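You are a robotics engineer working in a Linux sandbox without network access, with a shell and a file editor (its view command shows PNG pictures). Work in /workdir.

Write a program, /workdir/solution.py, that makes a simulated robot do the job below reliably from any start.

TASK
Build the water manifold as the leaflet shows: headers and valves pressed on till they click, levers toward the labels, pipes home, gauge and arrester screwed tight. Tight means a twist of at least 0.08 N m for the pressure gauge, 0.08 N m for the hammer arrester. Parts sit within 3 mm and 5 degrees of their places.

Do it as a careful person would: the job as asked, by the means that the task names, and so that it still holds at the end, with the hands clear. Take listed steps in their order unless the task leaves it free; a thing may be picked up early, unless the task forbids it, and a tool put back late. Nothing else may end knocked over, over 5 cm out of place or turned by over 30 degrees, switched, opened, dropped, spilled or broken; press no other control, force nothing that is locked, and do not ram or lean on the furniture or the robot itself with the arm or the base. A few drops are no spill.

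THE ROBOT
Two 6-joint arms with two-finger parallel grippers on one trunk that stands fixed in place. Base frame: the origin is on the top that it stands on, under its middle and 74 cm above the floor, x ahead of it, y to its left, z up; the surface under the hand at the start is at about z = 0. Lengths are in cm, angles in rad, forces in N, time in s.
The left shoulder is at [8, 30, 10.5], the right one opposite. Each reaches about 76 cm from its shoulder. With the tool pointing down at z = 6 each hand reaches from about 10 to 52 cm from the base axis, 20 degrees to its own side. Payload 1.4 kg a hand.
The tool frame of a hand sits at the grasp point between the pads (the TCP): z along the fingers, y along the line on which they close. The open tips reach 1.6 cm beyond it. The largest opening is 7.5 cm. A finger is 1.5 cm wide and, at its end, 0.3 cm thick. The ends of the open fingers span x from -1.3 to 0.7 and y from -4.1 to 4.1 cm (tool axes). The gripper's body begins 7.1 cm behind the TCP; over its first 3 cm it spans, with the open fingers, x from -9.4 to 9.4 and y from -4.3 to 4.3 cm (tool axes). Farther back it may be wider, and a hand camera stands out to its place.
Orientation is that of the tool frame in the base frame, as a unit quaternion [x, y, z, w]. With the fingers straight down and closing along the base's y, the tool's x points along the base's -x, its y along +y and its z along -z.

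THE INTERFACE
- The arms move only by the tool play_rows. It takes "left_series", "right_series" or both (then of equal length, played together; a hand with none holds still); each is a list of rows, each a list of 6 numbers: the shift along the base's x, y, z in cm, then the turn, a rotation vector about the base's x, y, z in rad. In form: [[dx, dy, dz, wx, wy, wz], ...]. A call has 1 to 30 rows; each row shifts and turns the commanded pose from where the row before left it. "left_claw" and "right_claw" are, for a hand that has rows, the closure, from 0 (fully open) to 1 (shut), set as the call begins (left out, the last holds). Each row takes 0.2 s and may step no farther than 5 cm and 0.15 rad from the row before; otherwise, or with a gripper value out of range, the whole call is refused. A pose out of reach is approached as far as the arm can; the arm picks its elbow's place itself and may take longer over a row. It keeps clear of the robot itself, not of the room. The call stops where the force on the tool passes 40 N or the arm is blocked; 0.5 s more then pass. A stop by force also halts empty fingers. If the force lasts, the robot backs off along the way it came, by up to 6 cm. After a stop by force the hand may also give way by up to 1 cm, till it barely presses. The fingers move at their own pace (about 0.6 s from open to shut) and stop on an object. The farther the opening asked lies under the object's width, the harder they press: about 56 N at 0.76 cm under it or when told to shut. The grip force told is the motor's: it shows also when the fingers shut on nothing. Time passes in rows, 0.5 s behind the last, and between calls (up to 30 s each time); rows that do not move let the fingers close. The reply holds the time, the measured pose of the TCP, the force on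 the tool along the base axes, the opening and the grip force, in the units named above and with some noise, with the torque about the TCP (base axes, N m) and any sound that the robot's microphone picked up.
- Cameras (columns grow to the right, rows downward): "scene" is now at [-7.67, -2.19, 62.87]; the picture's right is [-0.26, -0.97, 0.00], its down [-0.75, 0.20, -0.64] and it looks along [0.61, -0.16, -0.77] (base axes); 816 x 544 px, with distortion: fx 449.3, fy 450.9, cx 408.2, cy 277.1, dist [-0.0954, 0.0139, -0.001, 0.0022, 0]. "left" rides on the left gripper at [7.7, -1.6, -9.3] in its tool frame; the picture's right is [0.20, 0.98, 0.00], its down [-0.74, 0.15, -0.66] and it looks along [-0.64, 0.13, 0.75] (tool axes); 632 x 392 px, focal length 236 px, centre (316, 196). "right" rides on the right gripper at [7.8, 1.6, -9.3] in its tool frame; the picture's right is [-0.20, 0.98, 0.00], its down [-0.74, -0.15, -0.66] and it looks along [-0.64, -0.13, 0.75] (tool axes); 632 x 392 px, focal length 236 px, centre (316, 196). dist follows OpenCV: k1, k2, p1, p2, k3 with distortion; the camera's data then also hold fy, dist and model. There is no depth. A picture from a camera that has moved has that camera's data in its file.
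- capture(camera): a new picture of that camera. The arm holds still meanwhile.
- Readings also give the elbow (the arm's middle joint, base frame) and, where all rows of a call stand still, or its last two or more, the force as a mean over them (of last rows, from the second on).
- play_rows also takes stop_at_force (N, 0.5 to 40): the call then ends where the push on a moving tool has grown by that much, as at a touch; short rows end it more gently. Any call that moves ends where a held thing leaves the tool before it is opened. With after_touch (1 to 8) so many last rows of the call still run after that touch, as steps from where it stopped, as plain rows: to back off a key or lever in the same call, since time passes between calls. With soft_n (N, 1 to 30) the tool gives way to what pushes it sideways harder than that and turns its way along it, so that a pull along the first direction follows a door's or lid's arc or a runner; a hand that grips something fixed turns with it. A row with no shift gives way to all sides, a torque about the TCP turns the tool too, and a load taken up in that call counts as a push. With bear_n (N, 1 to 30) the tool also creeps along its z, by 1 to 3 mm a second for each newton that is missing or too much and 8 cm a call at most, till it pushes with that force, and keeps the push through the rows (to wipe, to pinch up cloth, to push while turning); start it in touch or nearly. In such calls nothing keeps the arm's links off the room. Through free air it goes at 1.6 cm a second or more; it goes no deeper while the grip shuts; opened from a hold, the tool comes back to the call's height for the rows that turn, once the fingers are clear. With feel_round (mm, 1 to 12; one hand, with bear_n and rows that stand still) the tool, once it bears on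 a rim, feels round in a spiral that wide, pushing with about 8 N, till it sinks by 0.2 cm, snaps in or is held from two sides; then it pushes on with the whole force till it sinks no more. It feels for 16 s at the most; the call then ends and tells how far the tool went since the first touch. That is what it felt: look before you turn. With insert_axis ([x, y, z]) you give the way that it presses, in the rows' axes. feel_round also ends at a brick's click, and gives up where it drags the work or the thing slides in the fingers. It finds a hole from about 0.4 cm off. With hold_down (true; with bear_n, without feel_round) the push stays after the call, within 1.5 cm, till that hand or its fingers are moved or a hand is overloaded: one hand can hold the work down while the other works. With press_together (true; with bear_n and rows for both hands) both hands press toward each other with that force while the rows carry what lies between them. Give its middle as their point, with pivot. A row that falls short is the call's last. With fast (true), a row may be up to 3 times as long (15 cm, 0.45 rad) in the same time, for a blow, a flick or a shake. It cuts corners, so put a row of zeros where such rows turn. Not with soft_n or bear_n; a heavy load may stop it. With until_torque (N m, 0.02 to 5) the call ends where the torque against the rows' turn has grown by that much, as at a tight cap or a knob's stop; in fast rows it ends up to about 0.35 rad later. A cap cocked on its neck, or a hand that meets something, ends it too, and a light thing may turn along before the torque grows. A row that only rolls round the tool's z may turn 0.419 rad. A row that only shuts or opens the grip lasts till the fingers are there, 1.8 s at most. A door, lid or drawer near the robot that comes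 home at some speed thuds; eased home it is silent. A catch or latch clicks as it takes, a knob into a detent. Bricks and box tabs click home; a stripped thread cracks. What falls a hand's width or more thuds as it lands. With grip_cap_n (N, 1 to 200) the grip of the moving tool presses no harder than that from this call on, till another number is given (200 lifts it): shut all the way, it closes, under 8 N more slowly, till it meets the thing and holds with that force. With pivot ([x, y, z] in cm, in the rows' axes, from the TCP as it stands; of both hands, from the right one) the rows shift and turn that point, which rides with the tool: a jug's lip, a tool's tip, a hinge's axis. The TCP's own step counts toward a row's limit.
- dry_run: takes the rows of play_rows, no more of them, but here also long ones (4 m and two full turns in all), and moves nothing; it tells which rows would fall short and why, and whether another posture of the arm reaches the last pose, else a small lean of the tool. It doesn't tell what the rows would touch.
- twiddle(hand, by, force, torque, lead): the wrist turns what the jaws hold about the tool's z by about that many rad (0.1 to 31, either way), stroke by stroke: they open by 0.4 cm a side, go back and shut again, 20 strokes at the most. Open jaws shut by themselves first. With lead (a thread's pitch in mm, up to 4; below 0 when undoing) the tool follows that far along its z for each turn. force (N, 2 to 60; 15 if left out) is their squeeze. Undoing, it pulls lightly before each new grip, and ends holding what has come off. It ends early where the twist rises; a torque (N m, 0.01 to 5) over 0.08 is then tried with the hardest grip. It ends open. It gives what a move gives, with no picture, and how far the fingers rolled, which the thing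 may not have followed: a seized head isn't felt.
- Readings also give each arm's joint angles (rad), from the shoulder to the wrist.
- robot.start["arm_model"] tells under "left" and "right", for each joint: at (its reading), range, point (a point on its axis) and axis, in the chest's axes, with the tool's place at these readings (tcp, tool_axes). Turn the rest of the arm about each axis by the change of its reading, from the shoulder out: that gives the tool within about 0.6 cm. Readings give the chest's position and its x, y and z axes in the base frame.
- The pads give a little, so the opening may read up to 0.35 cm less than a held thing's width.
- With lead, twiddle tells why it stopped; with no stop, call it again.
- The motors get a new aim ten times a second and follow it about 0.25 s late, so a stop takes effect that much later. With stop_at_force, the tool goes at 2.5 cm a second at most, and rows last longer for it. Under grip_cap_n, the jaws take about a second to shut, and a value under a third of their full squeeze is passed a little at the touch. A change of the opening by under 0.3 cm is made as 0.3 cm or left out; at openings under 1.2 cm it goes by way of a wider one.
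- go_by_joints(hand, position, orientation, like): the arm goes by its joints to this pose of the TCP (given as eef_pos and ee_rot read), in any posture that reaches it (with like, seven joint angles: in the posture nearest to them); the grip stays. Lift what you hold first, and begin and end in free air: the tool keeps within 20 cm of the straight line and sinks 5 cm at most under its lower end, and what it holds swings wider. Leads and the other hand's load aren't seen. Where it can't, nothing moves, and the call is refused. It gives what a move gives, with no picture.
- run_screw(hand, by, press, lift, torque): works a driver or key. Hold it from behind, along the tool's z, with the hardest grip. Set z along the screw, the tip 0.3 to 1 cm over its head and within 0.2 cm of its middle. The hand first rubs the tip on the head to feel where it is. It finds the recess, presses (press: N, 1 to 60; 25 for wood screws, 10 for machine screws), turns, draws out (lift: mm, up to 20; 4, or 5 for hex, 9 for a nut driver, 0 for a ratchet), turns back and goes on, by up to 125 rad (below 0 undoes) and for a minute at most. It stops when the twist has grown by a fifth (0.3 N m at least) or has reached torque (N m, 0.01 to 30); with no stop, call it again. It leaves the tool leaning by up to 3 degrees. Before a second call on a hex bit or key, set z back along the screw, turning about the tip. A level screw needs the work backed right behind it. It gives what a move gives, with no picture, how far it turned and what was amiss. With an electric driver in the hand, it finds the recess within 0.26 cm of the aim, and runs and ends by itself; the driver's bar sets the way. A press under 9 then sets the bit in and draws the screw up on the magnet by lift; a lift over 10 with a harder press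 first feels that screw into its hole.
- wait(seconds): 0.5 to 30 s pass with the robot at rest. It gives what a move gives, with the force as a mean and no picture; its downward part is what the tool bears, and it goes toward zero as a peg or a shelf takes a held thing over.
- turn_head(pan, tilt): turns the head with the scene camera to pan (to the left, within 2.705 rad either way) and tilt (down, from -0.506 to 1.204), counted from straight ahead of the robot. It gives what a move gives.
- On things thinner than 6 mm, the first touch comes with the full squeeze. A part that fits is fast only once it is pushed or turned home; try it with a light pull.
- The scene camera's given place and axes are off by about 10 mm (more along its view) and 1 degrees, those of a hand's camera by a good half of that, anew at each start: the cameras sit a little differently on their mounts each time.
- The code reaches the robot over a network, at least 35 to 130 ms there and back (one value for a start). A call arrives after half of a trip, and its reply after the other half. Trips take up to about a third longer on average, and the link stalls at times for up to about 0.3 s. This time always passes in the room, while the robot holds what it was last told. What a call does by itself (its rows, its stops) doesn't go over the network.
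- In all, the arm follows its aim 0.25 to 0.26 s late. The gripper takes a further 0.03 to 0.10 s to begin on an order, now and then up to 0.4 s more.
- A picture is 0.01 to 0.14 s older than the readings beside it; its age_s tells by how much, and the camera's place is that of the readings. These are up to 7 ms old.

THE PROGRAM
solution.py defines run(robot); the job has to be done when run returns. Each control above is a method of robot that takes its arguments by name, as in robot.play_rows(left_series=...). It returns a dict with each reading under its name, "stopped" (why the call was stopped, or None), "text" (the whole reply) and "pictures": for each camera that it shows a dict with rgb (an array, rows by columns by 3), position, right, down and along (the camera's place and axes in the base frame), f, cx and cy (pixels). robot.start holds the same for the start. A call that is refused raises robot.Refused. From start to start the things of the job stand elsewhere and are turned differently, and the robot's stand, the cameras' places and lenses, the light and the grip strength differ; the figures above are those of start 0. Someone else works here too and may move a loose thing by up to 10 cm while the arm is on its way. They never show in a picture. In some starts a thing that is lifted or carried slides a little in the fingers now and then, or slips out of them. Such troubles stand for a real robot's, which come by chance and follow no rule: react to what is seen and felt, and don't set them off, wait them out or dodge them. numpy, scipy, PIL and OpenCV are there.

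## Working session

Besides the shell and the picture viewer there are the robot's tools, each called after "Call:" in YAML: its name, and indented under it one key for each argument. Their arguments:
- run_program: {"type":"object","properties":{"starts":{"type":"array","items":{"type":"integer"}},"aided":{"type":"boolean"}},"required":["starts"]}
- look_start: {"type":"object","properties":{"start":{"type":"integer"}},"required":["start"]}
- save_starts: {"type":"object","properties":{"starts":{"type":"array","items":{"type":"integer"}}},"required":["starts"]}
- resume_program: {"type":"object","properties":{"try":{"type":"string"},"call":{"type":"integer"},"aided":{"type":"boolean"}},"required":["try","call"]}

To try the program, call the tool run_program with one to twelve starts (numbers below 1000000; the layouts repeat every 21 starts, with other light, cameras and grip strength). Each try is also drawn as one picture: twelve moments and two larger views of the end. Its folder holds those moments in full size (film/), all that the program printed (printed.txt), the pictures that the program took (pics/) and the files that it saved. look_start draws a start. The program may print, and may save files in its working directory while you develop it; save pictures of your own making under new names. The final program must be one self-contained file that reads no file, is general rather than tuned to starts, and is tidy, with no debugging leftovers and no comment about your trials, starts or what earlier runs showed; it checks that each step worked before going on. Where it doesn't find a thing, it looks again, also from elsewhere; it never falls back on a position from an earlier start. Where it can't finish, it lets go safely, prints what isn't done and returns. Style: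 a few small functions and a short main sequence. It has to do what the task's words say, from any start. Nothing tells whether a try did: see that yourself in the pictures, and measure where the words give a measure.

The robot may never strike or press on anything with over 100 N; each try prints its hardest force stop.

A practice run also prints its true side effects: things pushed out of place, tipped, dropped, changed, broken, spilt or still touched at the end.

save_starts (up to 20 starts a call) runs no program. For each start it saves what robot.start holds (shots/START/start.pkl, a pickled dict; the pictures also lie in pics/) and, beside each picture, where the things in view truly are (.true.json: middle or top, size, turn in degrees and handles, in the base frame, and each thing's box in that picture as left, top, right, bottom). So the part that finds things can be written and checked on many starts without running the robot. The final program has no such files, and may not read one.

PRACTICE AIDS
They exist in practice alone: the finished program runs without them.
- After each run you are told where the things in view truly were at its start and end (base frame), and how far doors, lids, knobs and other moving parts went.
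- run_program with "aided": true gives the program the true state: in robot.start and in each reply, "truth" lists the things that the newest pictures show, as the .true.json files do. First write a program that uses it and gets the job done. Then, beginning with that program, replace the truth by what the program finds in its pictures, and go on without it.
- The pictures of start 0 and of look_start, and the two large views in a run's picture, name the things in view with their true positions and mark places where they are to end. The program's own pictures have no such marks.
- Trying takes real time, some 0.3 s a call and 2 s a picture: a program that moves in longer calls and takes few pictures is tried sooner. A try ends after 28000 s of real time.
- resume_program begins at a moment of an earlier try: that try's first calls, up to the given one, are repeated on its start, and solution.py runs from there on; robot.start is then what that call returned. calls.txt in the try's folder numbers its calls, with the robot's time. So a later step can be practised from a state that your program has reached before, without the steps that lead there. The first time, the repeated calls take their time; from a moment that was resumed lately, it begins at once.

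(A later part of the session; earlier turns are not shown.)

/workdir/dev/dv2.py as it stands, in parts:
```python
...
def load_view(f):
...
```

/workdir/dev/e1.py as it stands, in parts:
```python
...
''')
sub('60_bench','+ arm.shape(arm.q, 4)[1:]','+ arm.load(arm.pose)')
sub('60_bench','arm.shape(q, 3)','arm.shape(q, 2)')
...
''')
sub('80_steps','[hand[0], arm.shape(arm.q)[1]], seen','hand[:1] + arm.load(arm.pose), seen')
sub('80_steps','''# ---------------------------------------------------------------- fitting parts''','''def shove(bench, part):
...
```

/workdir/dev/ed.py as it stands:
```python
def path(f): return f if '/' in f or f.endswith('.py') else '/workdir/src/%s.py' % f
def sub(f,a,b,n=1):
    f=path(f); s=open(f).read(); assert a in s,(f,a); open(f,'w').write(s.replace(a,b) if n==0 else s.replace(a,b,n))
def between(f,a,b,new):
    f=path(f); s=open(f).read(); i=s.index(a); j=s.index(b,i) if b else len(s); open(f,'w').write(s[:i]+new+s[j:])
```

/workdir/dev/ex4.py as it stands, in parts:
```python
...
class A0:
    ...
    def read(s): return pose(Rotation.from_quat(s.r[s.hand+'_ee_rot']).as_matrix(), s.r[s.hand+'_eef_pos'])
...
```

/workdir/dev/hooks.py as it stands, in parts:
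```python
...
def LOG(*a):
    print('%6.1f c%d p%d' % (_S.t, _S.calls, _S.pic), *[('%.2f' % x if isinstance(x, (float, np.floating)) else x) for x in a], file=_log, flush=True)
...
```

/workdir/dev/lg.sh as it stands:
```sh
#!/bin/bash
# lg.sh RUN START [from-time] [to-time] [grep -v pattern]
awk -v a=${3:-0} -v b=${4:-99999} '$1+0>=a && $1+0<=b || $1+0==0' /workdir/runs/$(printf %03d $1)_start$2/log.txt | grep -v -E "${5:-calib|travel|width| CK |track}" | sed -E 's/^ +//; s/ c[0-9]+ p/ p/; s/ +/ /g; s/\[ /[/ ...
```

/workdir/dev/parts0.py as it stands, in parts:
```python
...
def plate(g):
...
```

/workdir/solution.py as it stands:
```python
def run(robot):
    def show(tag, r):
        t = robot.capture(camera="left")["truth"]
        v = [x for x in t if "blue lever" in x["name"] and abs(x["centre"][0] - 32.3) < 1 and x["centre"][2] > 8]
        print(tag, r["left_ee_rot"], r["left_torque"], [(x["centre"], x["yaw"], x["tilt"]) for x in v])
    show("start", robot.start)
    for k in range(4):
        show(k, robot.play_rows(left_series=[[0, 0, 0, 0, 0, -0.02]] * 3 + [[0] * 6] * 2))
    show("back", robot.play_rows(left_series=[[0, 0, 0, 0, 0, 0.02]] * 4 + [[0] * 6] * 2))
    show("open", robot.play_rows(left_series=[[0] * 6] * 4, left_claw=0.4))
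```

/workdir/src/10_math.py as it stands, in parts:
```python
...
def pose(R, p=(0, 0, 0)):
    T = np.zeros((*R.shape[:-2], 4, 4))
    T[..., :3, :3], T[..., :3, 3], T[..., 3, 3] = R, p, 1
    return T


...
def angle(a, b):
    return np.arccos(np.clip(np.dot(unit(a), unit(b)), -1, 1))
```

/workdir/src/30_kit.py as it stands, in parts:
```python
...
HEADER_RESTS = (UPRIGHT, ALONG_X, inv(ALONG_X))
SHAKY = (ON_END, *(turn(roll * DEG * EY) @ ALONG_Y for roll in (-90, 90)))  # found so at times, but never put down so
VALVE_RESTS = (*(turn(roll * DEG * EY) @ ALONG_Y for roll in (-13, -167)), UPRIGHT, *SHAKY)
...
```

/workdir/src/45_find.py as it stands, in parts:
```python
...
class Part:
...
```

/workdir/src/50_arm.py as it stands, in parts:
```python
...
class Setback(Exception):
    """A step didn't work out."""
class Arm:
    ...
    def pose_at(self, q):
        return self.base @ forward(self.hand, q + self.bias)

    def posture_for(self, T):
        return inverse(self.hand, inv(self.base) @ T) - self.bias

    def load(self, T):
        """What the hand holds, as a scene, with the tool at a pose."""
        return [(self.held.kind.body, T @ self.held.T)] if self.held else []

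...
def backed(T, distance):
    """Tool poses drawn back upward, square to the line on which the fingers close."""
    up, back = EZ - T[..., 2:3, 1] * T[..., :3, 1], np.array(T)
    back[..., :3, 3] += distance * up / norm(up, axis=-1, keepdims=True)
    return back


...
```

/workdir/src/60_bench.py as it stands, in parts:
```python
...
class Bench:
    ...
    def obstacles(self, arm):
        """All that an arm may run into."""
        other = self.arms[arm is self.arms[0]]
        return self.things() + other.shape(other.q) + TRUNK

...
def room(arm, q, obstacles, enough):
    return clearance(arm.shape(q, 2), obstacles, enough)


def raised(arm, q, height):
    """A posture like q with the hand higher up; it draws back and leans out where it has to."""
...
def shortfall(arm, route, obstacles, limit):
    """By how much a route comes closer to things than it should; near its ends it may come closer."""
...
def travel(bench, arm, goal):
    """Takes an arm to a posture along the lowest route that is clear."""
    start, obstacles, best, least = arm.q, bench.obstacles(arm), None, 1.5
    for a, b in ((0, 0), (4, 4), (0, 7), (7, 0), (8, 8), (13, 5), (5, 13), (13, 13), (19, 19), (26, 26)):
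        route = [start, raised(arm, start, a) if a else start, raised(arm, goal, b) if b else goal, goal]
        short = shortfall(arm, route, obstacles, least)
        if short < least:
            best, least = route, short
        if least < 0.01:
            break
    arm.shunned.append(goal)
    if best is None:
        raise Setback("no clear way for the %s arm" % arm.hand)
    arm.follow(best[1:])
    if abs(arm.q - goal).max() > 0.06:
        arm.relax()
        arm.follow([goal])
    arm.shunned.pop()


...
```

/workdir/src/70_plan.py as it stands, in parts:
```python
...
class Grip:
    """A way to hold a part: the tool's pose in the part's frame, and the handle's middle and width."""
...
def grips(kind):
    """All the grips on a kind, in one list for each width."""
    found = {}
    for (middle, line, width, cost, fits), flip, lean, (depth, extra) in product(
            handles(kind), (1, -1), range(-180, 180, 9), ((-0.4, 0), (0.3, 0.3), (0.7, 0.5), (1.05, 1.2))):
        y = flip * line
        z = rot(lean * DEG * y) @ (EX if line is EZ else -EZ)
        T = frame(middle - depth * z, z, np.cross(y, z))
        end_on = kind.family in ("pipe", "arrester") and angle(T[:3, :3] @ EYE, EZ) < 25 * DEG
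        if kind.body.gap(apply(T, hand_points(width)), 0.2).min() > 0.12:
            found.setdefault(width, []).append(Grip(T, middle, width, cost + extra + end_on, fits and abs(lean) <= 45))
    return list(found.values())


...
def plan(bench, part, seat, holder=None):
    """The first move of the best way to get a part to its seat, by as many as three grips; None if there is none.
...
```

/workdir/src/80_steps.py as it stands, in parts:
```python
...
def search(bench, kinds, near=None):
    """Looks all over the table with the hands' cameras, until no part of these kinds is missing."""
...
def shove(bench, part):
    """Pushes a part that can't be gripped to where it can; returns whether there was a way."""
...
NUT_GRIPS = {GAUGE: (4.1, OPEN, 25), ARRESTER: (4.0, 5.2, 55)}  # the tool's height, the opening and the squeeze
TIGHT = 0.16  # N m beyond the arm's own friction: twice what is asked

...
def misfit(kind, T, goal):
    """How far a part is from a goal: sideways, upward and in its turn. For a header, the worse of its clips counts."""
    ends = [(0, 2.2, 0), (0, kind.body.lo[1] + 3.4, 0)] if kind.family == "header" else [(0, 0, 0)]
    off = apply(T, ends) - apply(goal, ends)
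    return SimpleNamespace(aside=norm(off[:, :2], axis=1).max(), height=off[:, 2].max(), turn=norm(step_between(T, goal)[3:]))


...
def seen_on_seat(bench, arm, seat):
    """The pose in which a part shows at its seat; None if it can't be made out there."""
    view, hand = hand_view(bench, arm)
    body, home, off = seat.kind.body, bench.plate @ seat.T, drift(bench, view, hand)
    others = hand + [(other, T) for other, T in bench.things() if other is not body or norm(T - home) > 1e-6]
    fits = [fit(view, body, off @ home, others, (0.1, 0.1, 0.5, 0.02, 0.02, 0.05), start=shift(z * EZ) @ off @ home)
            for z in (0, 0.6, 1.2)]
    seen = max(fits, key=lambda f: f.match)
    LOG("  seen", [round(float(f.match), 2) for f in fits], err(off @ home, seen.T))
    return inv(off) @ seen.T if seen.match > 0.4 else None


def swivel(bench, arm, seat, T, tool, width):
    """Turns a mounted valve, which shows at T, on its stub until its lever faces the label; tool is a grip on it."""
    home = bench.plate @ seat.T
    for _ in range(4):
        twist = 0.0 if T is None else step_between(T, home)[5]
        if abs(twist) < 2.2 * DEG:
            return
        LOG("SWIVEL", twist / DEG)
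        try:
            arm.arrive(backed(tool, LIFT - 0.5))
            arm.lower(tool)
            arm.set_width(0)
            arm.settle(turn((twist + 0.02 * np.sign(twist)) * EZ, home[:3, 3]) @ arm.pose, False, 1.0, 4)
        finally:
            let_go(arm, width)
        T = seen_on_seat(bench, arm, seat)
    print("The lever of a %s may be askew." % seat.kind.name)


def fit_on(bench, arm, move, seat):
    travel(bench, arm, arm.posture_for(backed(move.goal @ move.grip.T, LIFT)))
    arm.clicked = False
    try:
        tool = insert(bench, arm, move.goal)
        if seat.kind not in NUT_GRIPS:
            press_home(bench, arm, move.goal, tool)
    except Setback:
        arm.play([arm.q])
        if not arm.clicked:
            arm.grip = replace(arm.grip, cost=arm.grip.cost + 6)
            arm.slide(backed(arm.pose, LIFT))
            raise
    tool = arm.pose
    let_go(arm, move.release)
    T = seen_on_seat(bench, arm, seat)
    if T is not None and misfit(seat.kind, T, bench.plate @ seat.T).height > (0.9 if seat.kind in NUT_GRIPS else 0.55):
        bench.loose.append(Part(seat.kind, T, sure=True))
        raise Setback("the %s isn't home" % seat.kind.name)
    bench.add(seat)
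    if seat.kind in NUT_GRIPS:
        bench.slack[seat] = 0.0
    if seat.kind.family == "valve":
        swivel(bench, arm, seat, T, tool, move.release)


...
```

```bash
cd /workdir/dev; (python3 p3.py 11 12 13 14 15 16 17 18 19 20 > /tmp/p3b.txt 2>&1 &) ; W=150 ./lg.sh 24 0 2135 2262 "calib| CK |track|settle|travel|width"; echo; W=150 ./lg.sh 24 0 2595 2640 "calib| CK |track|settle|travel|width"
```

```text
2147.1 p155 load [0.85, 0.84, 0.85, 0.68, 0.67] 5 0.85 92 [-0.00 -0.13 -0.34|0.3 0.2 -1.4]
2147.1 p155 held est-true [-0.29 -0.54 0.17] true [48.1, -41.0, 9.1] yaw -89.00 tilt 1
2147.1 p155 PLAN red plastic pipe [47.19 -42.35 9.27] right steps 1 h[0. 0. 5.6] w3.6/3.6 tilt 35->36 to [43. -2. 10.] up1 cost 0.0
2159.4 p156 load [0.76, 0.74, 0.69, 0.66, 0.66] 5 0.76 95 [-0.01 0.06 0.01|-0.3 0.1 0.7]
2159.4 p156 held est-true [0.41 -0.29 0.04] true [42.2, -1.5, 18.1] yaw 6.00 tilt 2
2163.9 p157 load [0.83, 0.82, 0.54, 0.77, 0.6] 5 0.83 96 [0.02 0.04 -0.01|-0.2 0.0 0.5]
2163.9 p157 held est-true [0.33 -0.26 0.04] true [42.7, -1.5, 16.5] yaw 6.00 tilt 2
2163.9 p157 lineup 0.26 -0.47 0.49
2167.0 p158 load [0.8, 0.66, 0.84, 0.69, 0.68] 5 0.84 101 [0.03 0.02 -0.04|-0.1 -0.1 0.1]
2167.0 p158 held est-true [0.25 -0.18 0.01] true [42.8, -1.5, 16.9] yaw 6.00 tilt 3
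2167.0 p158 lineup 0.31 -0.10 0.55
2170.0 p159 load [0.81, 0.83, 0.56, 0.83, 0.61] 5 0.81 100 [-0.00 0.02 -0.00|-0.2 0.1 0.3]
2170.0 p159 held est-true [0.16 -0.13 0.04] true [42.9, -1.3, 16.9] yaw 6.00 tilt 2
2170.0 p159 lineup 0.18 -0.06 0.44
2173.2 p160 load [0.82, 0.82, 0.72, 0.78, 0.67] 5 0.82 99 [-0.01 -0.01 0.01|0.0 0.0 -0.1]
2173.2 p160 held est-true [0.17 -0.1 -0.03] true [42.7, -1.1, 17.1] yaw 6.00 tilt 2
2173.2 p160 lineup 0.09 0.10 0.09
2181.7 p161 load [0.6, 0.7, 0.63, 0.39, 0.67] 5 0.60 99 [-0.04 -0.02 0.01|-0.0 -0.2 -0.2]
2181.7 p161 held est-true [0.21 -0.21 0.06] true [42.6, -1.2, 15.0] yaw 6.00 tilt 3
2181.7 p161 down 0 [0.25 -0.04 -0. ] 0.67 0.10 0.62
2185.1 p161 press 10 -0.27 0.32 [-0.3, -1.7, 5.5] 1.39
2186.7 p161 press 15 -0.46 0.56 [0.0, 0.1, 12.5] 1.39
2188.3 p161 press 20 -0.64 0.51 [2.0, 2.0, 17.2] 1.39
2189.9 p161 press 24 -0.98 0.59 [0.4, -1.5, 19.4] 1.39
2191.3 p162 load [0.53, 0.5, 0.52, 0.49, 0.33] 5 0.53 100 [0.02 -0.04 -0.06|0.1 0.1 -0.4]
2191.3 p162 held est-true [0.18 -0.25 0.04] true [42.7, -1.2, 14.3] yaw 6.00 tilt 1
2191.3 p162 unloaded -0.01 [2.7, 3.7, 4.4]
2195.5 p163 seen [0.73, 0.62, 0.73] [0.05 0.05 1.20|0.5 0.0 0.0]
2195.5 p163 SETBACK the red plastic pipe isn't home
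2195.5 p163 PLAN red plastic pipe [43.22 -1.87 15.55] right steps 1 h[0. 0. 5.6] w3.6/3.6 tilt 36->36 to [43. -2. 10.] up1 cost 0.9
2203.5 p164 pre 0.74 [0.43 -0.29 -0.97] [-0.11 -0.37 0. ]
2216.4 p165 load [0.82, 0.8, 0.55, 0.69, 0.59] 5 0.82 99 [0.36 0.00 -0.03|-0.2 0.7 0.2]
2216.4 p165 held est-true [0.31 -0.28 -0.07] true [42.7, -1.3, 18.3] yaw 6.00 tilt 1
2216.4 p165 PLAN red plastic pipe [43.37 -2.26 18.23] right steps 1 h[0. 0. 5.6] w3.6/3.6 tilt 37->37 to [43. -2. 10.] up1 cost 0.0
2221.2 p166 load [0.82, 0.82, 0.49, 0.73, 0.63] 5 0.82 98 [-0.00 0.01 -0.00|-0.0 -0.0 0.1]
2221.2 p166 held est-true [0.18 -0.09 -0.08] true [42.7, -1.4, 18.2] yaw 6.00 tilt 1
2225.8 p167 load [0.82, 0.86, 0.49, 0.86, 0.44] 5 0.86 100 [0.07 0.02 -0.05|0.1 -0.4 -0.0]
2225.8 p167 held est-true [0.14 -0.14 0.06] true [42.6, -1.7, 16.5] yaw 6.00 tilt 1
2225.8 p167 lineup 0.57 -0.46 0.85
2229.0 p168 load [0.79, 0.8, 0.57, 0.8, 0.54] 5 0.79 100 [0.01 -0.03 -0.00|-0.0 0.1 -0.4]
2229.0 p168 held est-true [0.12 -0.13 -0.03] true [43.1, -1.0, 17.3] yaw 6.00 tilt 1
2229.0 p168 lineup 0.39 0.28 0.93
2232.3 p169 load [0.84, 0.84, 0.48, 0.84, 0.53] 5 0.84 101 [0.00 0.04 -0.01|-0.1 0.0 0.4]
2232.3 p169 held est-true [0.11 -0.12 0.07] true [42.8, -1.3, 16.5] yaw 6.00 tilt 1
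2232.3 p169 lineup 0.11 -0.45 0.58
2235.3 p170 load [0.79, 0.68, 0.51, 0.68, 0.59] 5 0.79 103 [0.08 0.01 -0.04|-0.0 0.3 0.1]
2235.3 p170 held est-true [0.03 -0.1 -0.03] true [42.7, -1.4, 16.9] yaw 6.00 tilt 0
2235.3 p170 lineup 0.29 -0.11 0.49
2238.7 p171 load [0.69, 0.65, 0.56, 0.65, 0.62] 5 0.69 104 [0.08 0.02 -0.05|0.0 0.4 0.2]
2238.7 p171 held est-true [-0.02 -0.08 0.03] true [42.8, -1.3, 16.8] yaw 6.00 tilt 1
2238.7 p171 lineup 0.23 -0.17 0.71
2241.9 p172 load [0.81, 0.81, 0.67, 0.76, 0.67] 5 0.81 102 [-0.14 -0.04 0.08|-0.0 -0.7 -0.4]
2241.9 p172 held est-true [0.04 -0.11 0.05] true [43.0, -1.2, 17.1] yaw 7.00 tilt 1
2241.9 p172 lineup 0.18 0.15 0.92
2250.6 p173 load [0.65, 0.66, 0.6, 0.67, 0.63] 5 0.65 99 [-0.10 -0.03 0.06|0.1 -0.4 -0.3]
2250.6 p173 held est-true [0.17 -0.11 0.02] true [42.7, -1.2, 15.3] yaw 7.00 tilt 1
2250.6 p173 down 0 [0.25 -0.04 -0. ] 0.92 0.02 0.82
2254.0 p173 press 10 -0.30 0.22 [1.3, 1.2, 9.3] 1.39
2255.6 p173 press 15 -0.48 0.48 [-1.1, -2.4, 10.6] 1.39
2257.1 p173 press 20 -0.63 0.51 [1.4, 0.1, 16.8] 1.39
2258.7 p173 press 24 -0.94 0.64 [-0.2, -0.8, 20.8] 1.39
2260.1 p174 load [0.53, 0.49, 0.44, 0.43, 0.39] 5 0.53 100 [0.04 -0.01 -0.06|-0.1 0.1 -0.1]
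2260.1 p174 held est-true [0.05 -0.13 0.02] true [42.7, -1.2, 14.3] yaw 7.00 tilt 0
2260.1 p174 unloaded -0.04 [0.8, 0.1, 1.0]

2601.0 p219 load [0.3, 0.4, 0.27, 0.47, 0.4, 0.16, 0.26] 25 0.40 75 [-0.65 -0.05 0.40|0.5 0.1 -0.7]
2601.0 p219 held est-true [0.72 -0.07 -0.25] true [32.7, -17.7, 15.2] yaw -91.00 tilt 1
2601.0 p219 down 0 [0.25 -0.04 -0. ] 0.62 0.67 0.99
2604.9 p219 press 10 -0.30 0.54 [-1.9, -0.3, 7.0] 1.44
2606.4 p219 press 15 -0.38 0.43 [1.2, -0.4, 12.1] 1.44
2608.0 p219 press 20 -0.52 0.36 [-2.2, -1.0, 16.4] 1.44
2609.6 p219 press 24 -0.71 0.30 [1.2, 0.5, 23.1] 1.44
2610.5 p220 load [0.27, 0.2, 0.28, 0.34, 0.23, 0.14, 0.21] 25 0.27 74 [-0.00 -0.02 0.01|0.2 0.0 -0.4]
2610.5 p220 held est-true [0.72 -0.14 -0.15] true [32.5, -17.7, 14.3] yaw -91.00 tilt 3
2613.7 p220 SETBACK the white plastic pipe can't be made out in the fingers
2614.4 p221 load [0.42, 0.61, 0.27, 0.61, 0.56] 5 0.61 85 [0.64 0.03 -0.41|-0.2 -0.0 0.1]
2614.4 p221 held est-true [0. -0.08 -0.08] true [32.6, -17.7, 18.5] yaw -91.00 tilt 4
2614.4 p221 PLAN white plastic pipe [32.56 -18.2 18.42] right steps 1 h[0. 0. 5.6] w3.6/3.6 tilt 21->18 to [33. -18. 10.] up1 cost 0.0
2618.6 p222 load [0.62, 0.48, 0.45, 0.48, 0.39] 5 0.62 85 [0.02 0.02 -0.02|-0.1 -0.3 0.2]
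2618.6 p222 held est-true [-0.05 -0.11 -0.06] true [32.9, -17.5, 18.5] yaw -91.00 tilt 2
2623.2 p223 load [0.57, 0.49, 0.32, 0.46, 0.45] 5 0.57 87 [-0.03 0.01 0.03|-0.1 -0.1 0.1]
2623.2 p223 held est-true [0.07 -0.05 -0.01] true [32.6, -17.8, 16.8] yaw -91.00 tilt 1
2623.2 p223 lineup 0.14 -0.16 0.21
2626.6 p224 load [0.58, 0.58, 0.46, 0.45, 0.38] 5 0.58 86 [0.02 -0.01 -0.01|0.1 0.1 -0.1]
2626.6 p224 held est-true [0.03 -0.14 -0.02] true [32.9, -17.6, 17.1] yaw -91.00 tilt 1
2626.6 p224 lineup 0.21 0.13 0.39
2629.9 p225 load [0.52, 0.48, 0.32, 0.47, 0.38] 5 0.52 86 [-0.00 0.01 0.00|-0.1 -0.0 0.1]
2629.9 p225 held est-true [-0.01 -0.07 -0.02] true [32.7, -17.8, 16.9] yaw -91.00 tilt 1
2629.9 p225 lineup 0.12 -0.06 0.18
2638.3 p226 load [0.36, 0.3, 0.3, 0.31, 0.31, 0.16, 0.22] 25 0.36 86 [-0.01 -0.02 -0.01|0.2 -0.0 -0.2]
2638.3 p226 held est-true [-0. -0.11 -0.02] true [32.7, -17.8, 15.2] yaw -91.00 tilt 1
2638.3 p226 down 0 [0.25 -0.05 -0. ] 0.85 0.09 0.19
```

```bash
cd /workdir/runs; cat 024_*/log.txt | grep -A1 " seen " | grep -v "^--" | paste - - | python3 -c "
import sys,re,collections
d=collections.defaultdict(list)
for l in sys.stdin:
    m=max(eval(re.search(r'seen (\[.*?\])',l).group(1))); k=re.search(r'(DONE|SETBACK the) (\w+ \w+)',l)
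    d[k.group(2) if k else '?'].append(m)
for k,v in d.items(): print(k,len(v),sorted(v)[:8])
"; W=150 ../dev/lg.sh 24 34 2480 2760 "calib| CK |track|settle|travel|width|lineup|load|press" | cut -c1-130 | awk '!/held/ || NR%5==0' | head -40
```

```text
hot water 12 [0.69, 0.7, 0.73, 0.74, 0.76, 0.77, 0.79, 0.81]
cold water 12 [0.79, 0.83, 0.83, 0.83, 0.84, 0.85, 0.85, 0.85]
hammer arrester 24 [0.67, 0.7, 0.71, 0.71, 0.73, 0.73, 0.74, 0.74]
pressure gauge 24 [0.68, 0.7, 0.73, 0.73, 0.75, 0.75, 0.77, 0.78]
red lever 24 [0.77, 0.77, 0.81, 0.82, 0.83, 0.83, 0.84, 0.84]
blue lever 47 [0.81, 0.82, 0.83, 0.83, 0.83, 0.83, 0.84, 0.84]
red plastic 23 [0.73, 0.75, 0.75, 0.75, 0.78, 0.78, 0.78, 0.78]
blue plastic 33 [0.82, 0.83, 0.83, 0.84, 0.85, 0.85, 0.85, 0.86]
white plastic 11 [0.96, 0.96, 0.98, 0.98, 1.0, 1.0, 1.0, 1.0]
2500.9 p206 held est-true [0.33 -0.23 -0.28] true [42.6, -1.2, 17.2] yaw -125.00 tilt 2
2509.3 p207 down 0 [0.25 -0.04 -0. ] 1.67 0.44 2.10
2518.4 p210 held est-true [0.53 -0.34 -0.46] true [42.1, -1.1, 17.1] yaw -124.00 tilt 3
2539.0 p215 held est-true [0.54 -0.26 -0.46] true [42.5, -1.3, 16.5] yaw -125.00 tilt 3
2539.0 p215 down 1 [0.25 -0.04 -0. ] 1.62 0.21 1.16
2551.0 p219 held est-true [0.49 -0.15 0.12] true [42.4, -1.1, 16.9] yaw -125.00 tilt 3
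2559.5 p220 down -1 [0.25 -0.04 -0. ] 2.19 0.22 2.60
2568.5 p223 held est-true [0.58 -0.3 0.05] true [42.6, -1.0, 17.3] yaw -127.00 tilt 5
2589.3 p228 held est-true [0.64 -0.33 0.04] true [42.7, -1.0, 16.5] yaw -127.00 tilt 5
2589.3 p228 down 2 [0.25 -0.04 -0. ] 2.12 0.42 0.92
2607.1 p232 held est-true [0.51 -0.34 0.02] true [42.4, -0.9, 16.5] yaw -128.00 tilt 5
2607.1 p232 down 0 [0.25 -0.04 -0. ] 2.14 0.28 1.69
2618.9 p236 held est-true [0.59 -0.36 0.05] true [42.3, -0.9, 17.0] yaw -129.00 tilt 7
2630.4 p238 down -2 [0.25 -0.04 -0. ] 2.19 0.37 1.47
2636.3 p240 held est-true [0.58 -0.44 0.08] true [42.4, -1.1, 16.9] yaw -130.00 tilt 8
2656.9 p245 held est-true [0.61 -0.35 0.02] true [43.1, -1.2, 16.4] yaw -131.00 tilt 8
2656.9 p245 down 3 [0.25 -0.04 -0. ] 2.01 0.82 1.21
2661.3 p245 SETBACK the red plastic pipe didn't go in
2662.1 p246 PLAN red plastic pipe [44.08 -1.46 21.58] right steps 1 h[0. 0. 5.6] w1.6/3.6 tilt 38->36 to [43. -1. 10.] up1 cost 0.
2666.1 p247 held est-true [0.44 -0.15 0.17] true [42.3, -1.2, 17.8] yaw -131.00 tilt 10
2682.6 p252 held est-true [0.43 -0.32 -0.61] true [42.4, -1.1, 17.7] yaw -131.00 tilt 9
2691.1 p253 down 0 [0.25 -0.03 -0. ] 1.45 0.11 0.64
2699.7 p256 held est-true [0.51 -0.33 -0.64] true [42.3, -1.4, 17.4] yaw -131.00 tilt 10
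2720.3 p261 held est-true [0.57 -0.21 -0.81] true [42.5, -1.5, 16.5] yaw -132.00 tilt 11
2720.3 p261 down 1 [0.25 -0.03 -0. ] 1.29 0.45 0.19
2742.6 p265 held est-true [0.62 -0.34 -2.46] true [45.6, -2.2, 12.1] yaw -75.00 tilt 112
2745.8 p265 SETBACK the red plastic pipe can't be made out in the fingers
2746.6 p266 PLAN red plastic pipe [46.71 -2.36 13.39] right steps 2 h[0. 0. 5.6] w3.6/3.6 tilt 34->37 to [23. -15. 1.] up1 cost 0.
```

```bash
cd /workdir/dev; cat > x7.py <<'E'
from dv2 import *
import re,collections
D=collections.defaultdict(list)
for d in sorted(glob.glob('/workdir/runs/024_start*')):
    ls=open(d+'/log.txt').read().split('\n'); cur=None
    for i,l in enumerate(ls):
        if 'PLAN' in l: 
            cur=dict(n=0,e=[],p=None) if 'pipe' in l and 'steps 1' in l and 'cost 0.0' in l else None
        if cur is None: continue
        if 'lineup' in l and cur['p'] is None: cur['p']=int(l.split()[2][1:])
        if 'held est' in l and cur['p'] and cur['n']==0: cur['e'].append(norm(np.array(re.search(r'\[(.*?)\]',l).group(1).split(),float)[:2]))
        if ' down ' in l: cur['n']+=1
        if ('DONE' in l or 'SETBACK' in l) and cur['p']:
            v=pickle.load(open(d+'/view%03d.pkl'%cur['p'],'rb')); a=v['arms'][v['tag']=='right']; T=a['pose']
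            ang=angle(T[:3,:3]@EYE,EZ)/DEG; D[int(round(ang/9)*9)].append((cur['n'],round(float(np.median(cur['e'])),2),'DONE' in l)); cur=None
for k in sorted(D): print(k,len(D[k]),'downs',[x[0] for x in D[k] if x[0]>1],'err med %.2f max %.2f'%(np.median([x[1] for x in D[k]]),max(x[1] for x in D[k])),'fails',sum(not x[2] for x in D[k]))
E
python3 x7.py; cat /tmp/p3b.txt | cut -c1-600
```

```text
45 1 downs [] err med 0.20 max 0.20 fails 0
54 30 downs [] err med 0.15 max 0.34 fails 1
63 25 downs [] err med 0.18 max 0.35 fails 0
72 13 downs [7, 2, 2] err med 0.25 max 0.60 fails 3
81 1 downs [5] err med 0.25 max 0.25 fails 0
```

```bash
cd /workdir/dev; python3 - <<'E'
from ed import *
sub('70_plan','''        end_on = kind.family in ("pipe", "arrester") and angle(T[:3, :3] @ EYE, EZ) < 25 * DEG
''','''        poorly_seen = kind.family in ("pipe", "arrester") and not 25 * DEG < angle(T[:3, :3] @ EYE, EZ) < 66 * DEG
''')
sub('70_plan','''            found.setdefault(width, []).append(Grip(T, middle, width, cost + extra + end_on, fits and abs(lean) <= 45))
''','''            grip = Grip(T, middle, width, cost + extra + 1.5 * poorly_seen, fits and abs(lean) <= 45)
            found.setdefault(width, []).append(grip)
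''')
sub('80_steps','''    seen = max(fits, key=lambda f: f.match)
    LOG("  seen"''','''    seen = max(fits, key=lambda f: f.match + 0.04 * (f is fits[0]))
    LOG("  seen"''')
sub('80_steps','''    if T is not None and misfit(seat.kind, T, bench.plate @ seat.T).height > (0.9 if seat.kind in NUT_GRIPS else 0.55):
''','''    if T is None and not arm.clicked:
        bench.loose.append(Part(seat.kind, move.goal))
        raise Setback("the %s doesn't show on its seat" % seat.kind.name)
    if T is not None and misfit(seat.kind, T, move.goal).height > (0.9 if seat.kind in NUT_GRIPS else 0.55):
''')
E
cat > x8.py <<'E'
from dv2 import *
import dv2
L=load_view('/workdir/runs/024_start17/view159.pkl'); b=L.b; A=L.arm
for a in b.arms: a.shunned=[]
A.grip=Grip(inv(A.held.T),(-0.5,-0.1,4.9),3.42,0,False); A.anchor=A.held.T
seat=[s for s in SEATS if s.kind is BLUE_VALVE][1]
for it in range(3):
    m=plan(b,Part(A.held.kind,A.pose@A.held.T),seat,A); goal=A.posture_for(backed(m.goal@m.grip.T,LIFT)); obst=b.obstacles(A); start=A.q
    print(m.goal[:3,3],'q',start,goal,'ends',room(A,start,obst,3),room(A,goal,obst,3))
    for a,c in ((0, 0), (4, 4), (0, 7), (7, 0), (8, 8), (13, 5), (5, 13), (13, 13), (19, 19), (26, 26)):
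        route=[start,raised(A,start,a) if a else start,raised(A,goal,c) if c else goal,goal]
        mid=[min(room(A,q,obst,3) for q in np.linspace(u,v,12)) for u,v in zip(route,route[1:])]
        print('  ',a,c,'%.1f'%shortfall(A,route,obst,9),np.round(mid,1),[A.pose_at(q)[:3,3].round(0).tolist() for q in route[1:3]])
    A.shunned.append(goal); break
E
python3 x8.py;  cat /tmp/p3b.txt | cut -c1-600
```

```text
[24.062 -8.505  0.9  ] q [-0.54   0.222  1.979  1.096  1.072  1.67 ] [ 1.328 -0.492  2.554  0.485  2.518  0.805] ends 1.345015287399292 3
   0 0 3.8 [ 1.3 -1.3  3. ] [[38.0, -33.0, 7.0], [23.0, -8.0, 10.0]]
   4 4 3.6 [ 1.3 -1.1  3. ] [[38.0, -33.0, 11.0], [23.0, -8.0, 14.0]]
   0 7 3.6 [ 1.3 -1.   3. ] [[38.0, -33.0, 7.0], [23.0, -8.0, 17.0]]
   7 0 3.6 [ 1.2 -1.1  3. ] [[38.0, -33.0, 14.0], [23.0, -8.0, 10.0]]
   8 8 3.1 [ 1.1 -0.6  3. ] [[38.0, -33.0, 15.0], [23.0, -8.0, 18.0]]
   13 5 2.1 [0.  1.4 3. ] [[40.0, -34.0, 20.0], [23.0, -8.0, 15.0]]
   5 13 3.6 [ 1.3 -1.1  3. ] [[38.0, -33.0, 12.0], [23.0, -8.0, 23.0]]
   13 13 2.1 [0. 3. 3.] [[40.0, -34.0, 20.0], [23.0, -8.0, 23.0]]
   19 19 2.7 [-0.6  3.   3. ] [[44.0, -37.0, 27.0], [23.0, -8.0, 29.0]]
   26 26 2.9 [-0.6  3.   3. ] [[48.0, -41.0, 37.0], [23.0, -8.0, 36.0]]
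```

```bash
cd /workdir/dev; python3 - <<'E'
from ed import *
sub('60_bench','''    start, obstacles, best, least = arm.q, bench.obstacles(arm), None, 1.5
''','''    def climb(q, height):
        return [q, *(raised(arm, q, step) for step in range(height, 0, -6)[::-1])]

    obstacles, best, least = bench.obstacles(arm), None, 1.5
''')
sub('60_bench','''        route = [start, raised(arm, start, a) if a else start, raised(arm, goal, b) if b else goal, goal]
''','''        route = climb(arm.q, a) + climb(goal, b)[::-1]
''')
sub('x8.py',"route=[start,raised(A,start,a) if a else start,raised(A,goal,c) if c else goal,goal]","cl=lambda q,h:[q,*(raised(A,q,s) for s in range(h,0,-6)[::-1])]; route=cl(start,a)+cl(goal,c)[::-1]")
E
python3 x8.py | cut -c1-60; sleep 120; cat /tmp/p3b.txt | cut -c1-600
```

```text
[24.062 -8.505  0.9  ] q [-0.54   0.222  1.979  1.096  1.072
   0 0 3.8 [-1.3] [[23.0, -8.0, 10.0]]
   4 4 3.6 [ 1.3 -1.1  3. ] [[38.0, -33.0, 11.0], [23.0, -8.
   0 7 3.6 [-1.  3.  3.] [[23.0, -8.0, 17.0], [23.0, -8.0, 1
   7 0 3.6 [ 1.3  1.3 -1.1] [[38.0, -33.0, 8.0], [38.0, -33.
   8 8 3.1 [ 1.3  1.3 -0.6  3.   3. ] [[38.0, -33.0, 9.0], [
   13 5 1.1 [1.3 1.3 1.9 1.4 3. ] [[38.0, -33.0, 8.0], [38.0
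   5 13 3.6 [ 1.3 -1.1  3.   3.   3. ] [[38.0, -33.0, 12.0],
   13 13 0.9 [1.3 1.3 1.9 3.  3.  3.  3. ] [[38.0, -33.0, 8.
   19 19 0.9 [1.3 1.3 1.9 3.  3.  3.  3.  3.  3. ] [[38.0, -
   26 26 1.0 [1.3 1.3 3.  3.  3.  3.  3.  3.  3.  3.  3. ] [
```

```bash
cd /workdir/dev; python3 - <<'E'
from ed import *
sub('80_steps','if abs(twist) < 2.2 * DEG:','if abs(twist) < ASKEW:')
sub('80_steps','''TIGHT = 0.16''','''ASKEW = 2.2 * DEG  # a lever that is farther round is put right
TIGHT = 0.16''')
sub('30_kit','# found so at times, but never put down so','# too unsteady to put a part down in')
E
cat > force.py <<'E'
# ---- dev: exercise rare paths
ASKEW = 1.3 * DEG
_fetch = fetch; _F = SimpleNamespace(done=False)
def fetch(b, seats):
    kind = (BLUE_VALVE, RED_VALVE, ARRESTER, BLUE_VALVE, GAUGE, HOT)[int(abs(b.plate[0, 3]) * 1000) % 6]
    parts = [p for p in b.loose if p.kind is kind and p.sure]
    if kind in seats and parts and not _F.done:
        _F.done = True; p = parts[0]; LOG('FORCED', kind.name, p.place); r = shove(b, p); LOG('SHOVED', r, p.place); return
    return _fetch(b, seats)
E
cat > build.sh <<'E'
#!/bin/bash
# usage: build.sh [extra dev files...]; with no arguments builds the clean solution
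cd /workdir
if [ $# = 0 ]; then cat src/*.py | grep -v -E '^\s*LOG\(' > solution.py; else cat src/*.py "$@" > solution.py; fi
python3 -m py_compile solution.py && wc -l solution.py
E
cd ..; dev/build.sh; grep -n -E "LOG|err\(" solution.py; python3 -m pyflakes solution.py 2>&1 | head; dev/build.sh dev/hooks.py dev/force.py; sleep 200; cat /tmp/p3b.txt | cut -c1-600
```

```text
1945 solution.py
python3.13: No module named pyflakes
2063 solution.py
11 grips 28 cpu 52: red le [ 54. -44.   2.] right steps 3 h[0.  0.  3.4] w7.4/7.5 tilt 12->14 to [21.  7.  2.] up0 cost 6.9
12 grips 27 cpu 52: red le [ 52. -38.   2.] right steps 3 h[0.  0.  1.5] w2.9/4.3 tilt 2->0 to [21.  7.  2.] up0 cost 4.1
13 grips 27 cpu 47: blue l [ 14. -33.   1.] right steps 3 h[-0.5 -0.2  3. ] w5.4/5.4 tilt 29->29 to [ 22. -12.   2.] up0 cost 6.8
14 grips 27 cpu 47: 
15 grips 30 cpu 50: blue l [ 22. -28.   2.] right steps 3 h[-0.5 -0.1  4.9] w4.4/5.4 tilt 10->9 to [21.  7.  2.] up0 cost 6.1
16 grips 27 cpu 52: blue l [ 16. -30.   2.] left steps 2 h[-0.5  0.1  4.9] w4.6/4.3 tilt 30->63 to [ 23. -21.   1.] up1 cost 5.8
17 grips 28 cpu 49: 
18 grips 28 cpu 48: blue l [ 37. -34.   2.] right steps 3 h[0.  0.  3.4] w7.4/7.5 tilt 21->23 to [22.  3.  2.] up0 cost 3.6; blue l [ 22. -44.   2.] right steps 2 h[-0.5 -0.1  3. ] w4.7/4.9 tilt 45->45 to [ 23. -20.   1.] up1 cost 4.4
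19 grips 29 cpu 48: red le [ 53. -40.   2.] right steps 3 h[0.  0.  0.7] w2.9/4.3 tilt 18->18 to [21.  7.  2.] up0 cost 5.9
20 grips 26 cpu 47: blue l [ 26. -45.   2.] right steps 2 h[-0.5 -0.2  3.9] w4.9/5.4 tilt 37->54 to [ 14. -50.   0.] up1 cost 4.1
```

```bash
cd /workdir; rm -rf src_bak4; cp -r src src_bak4
```

```text
(no output)
```

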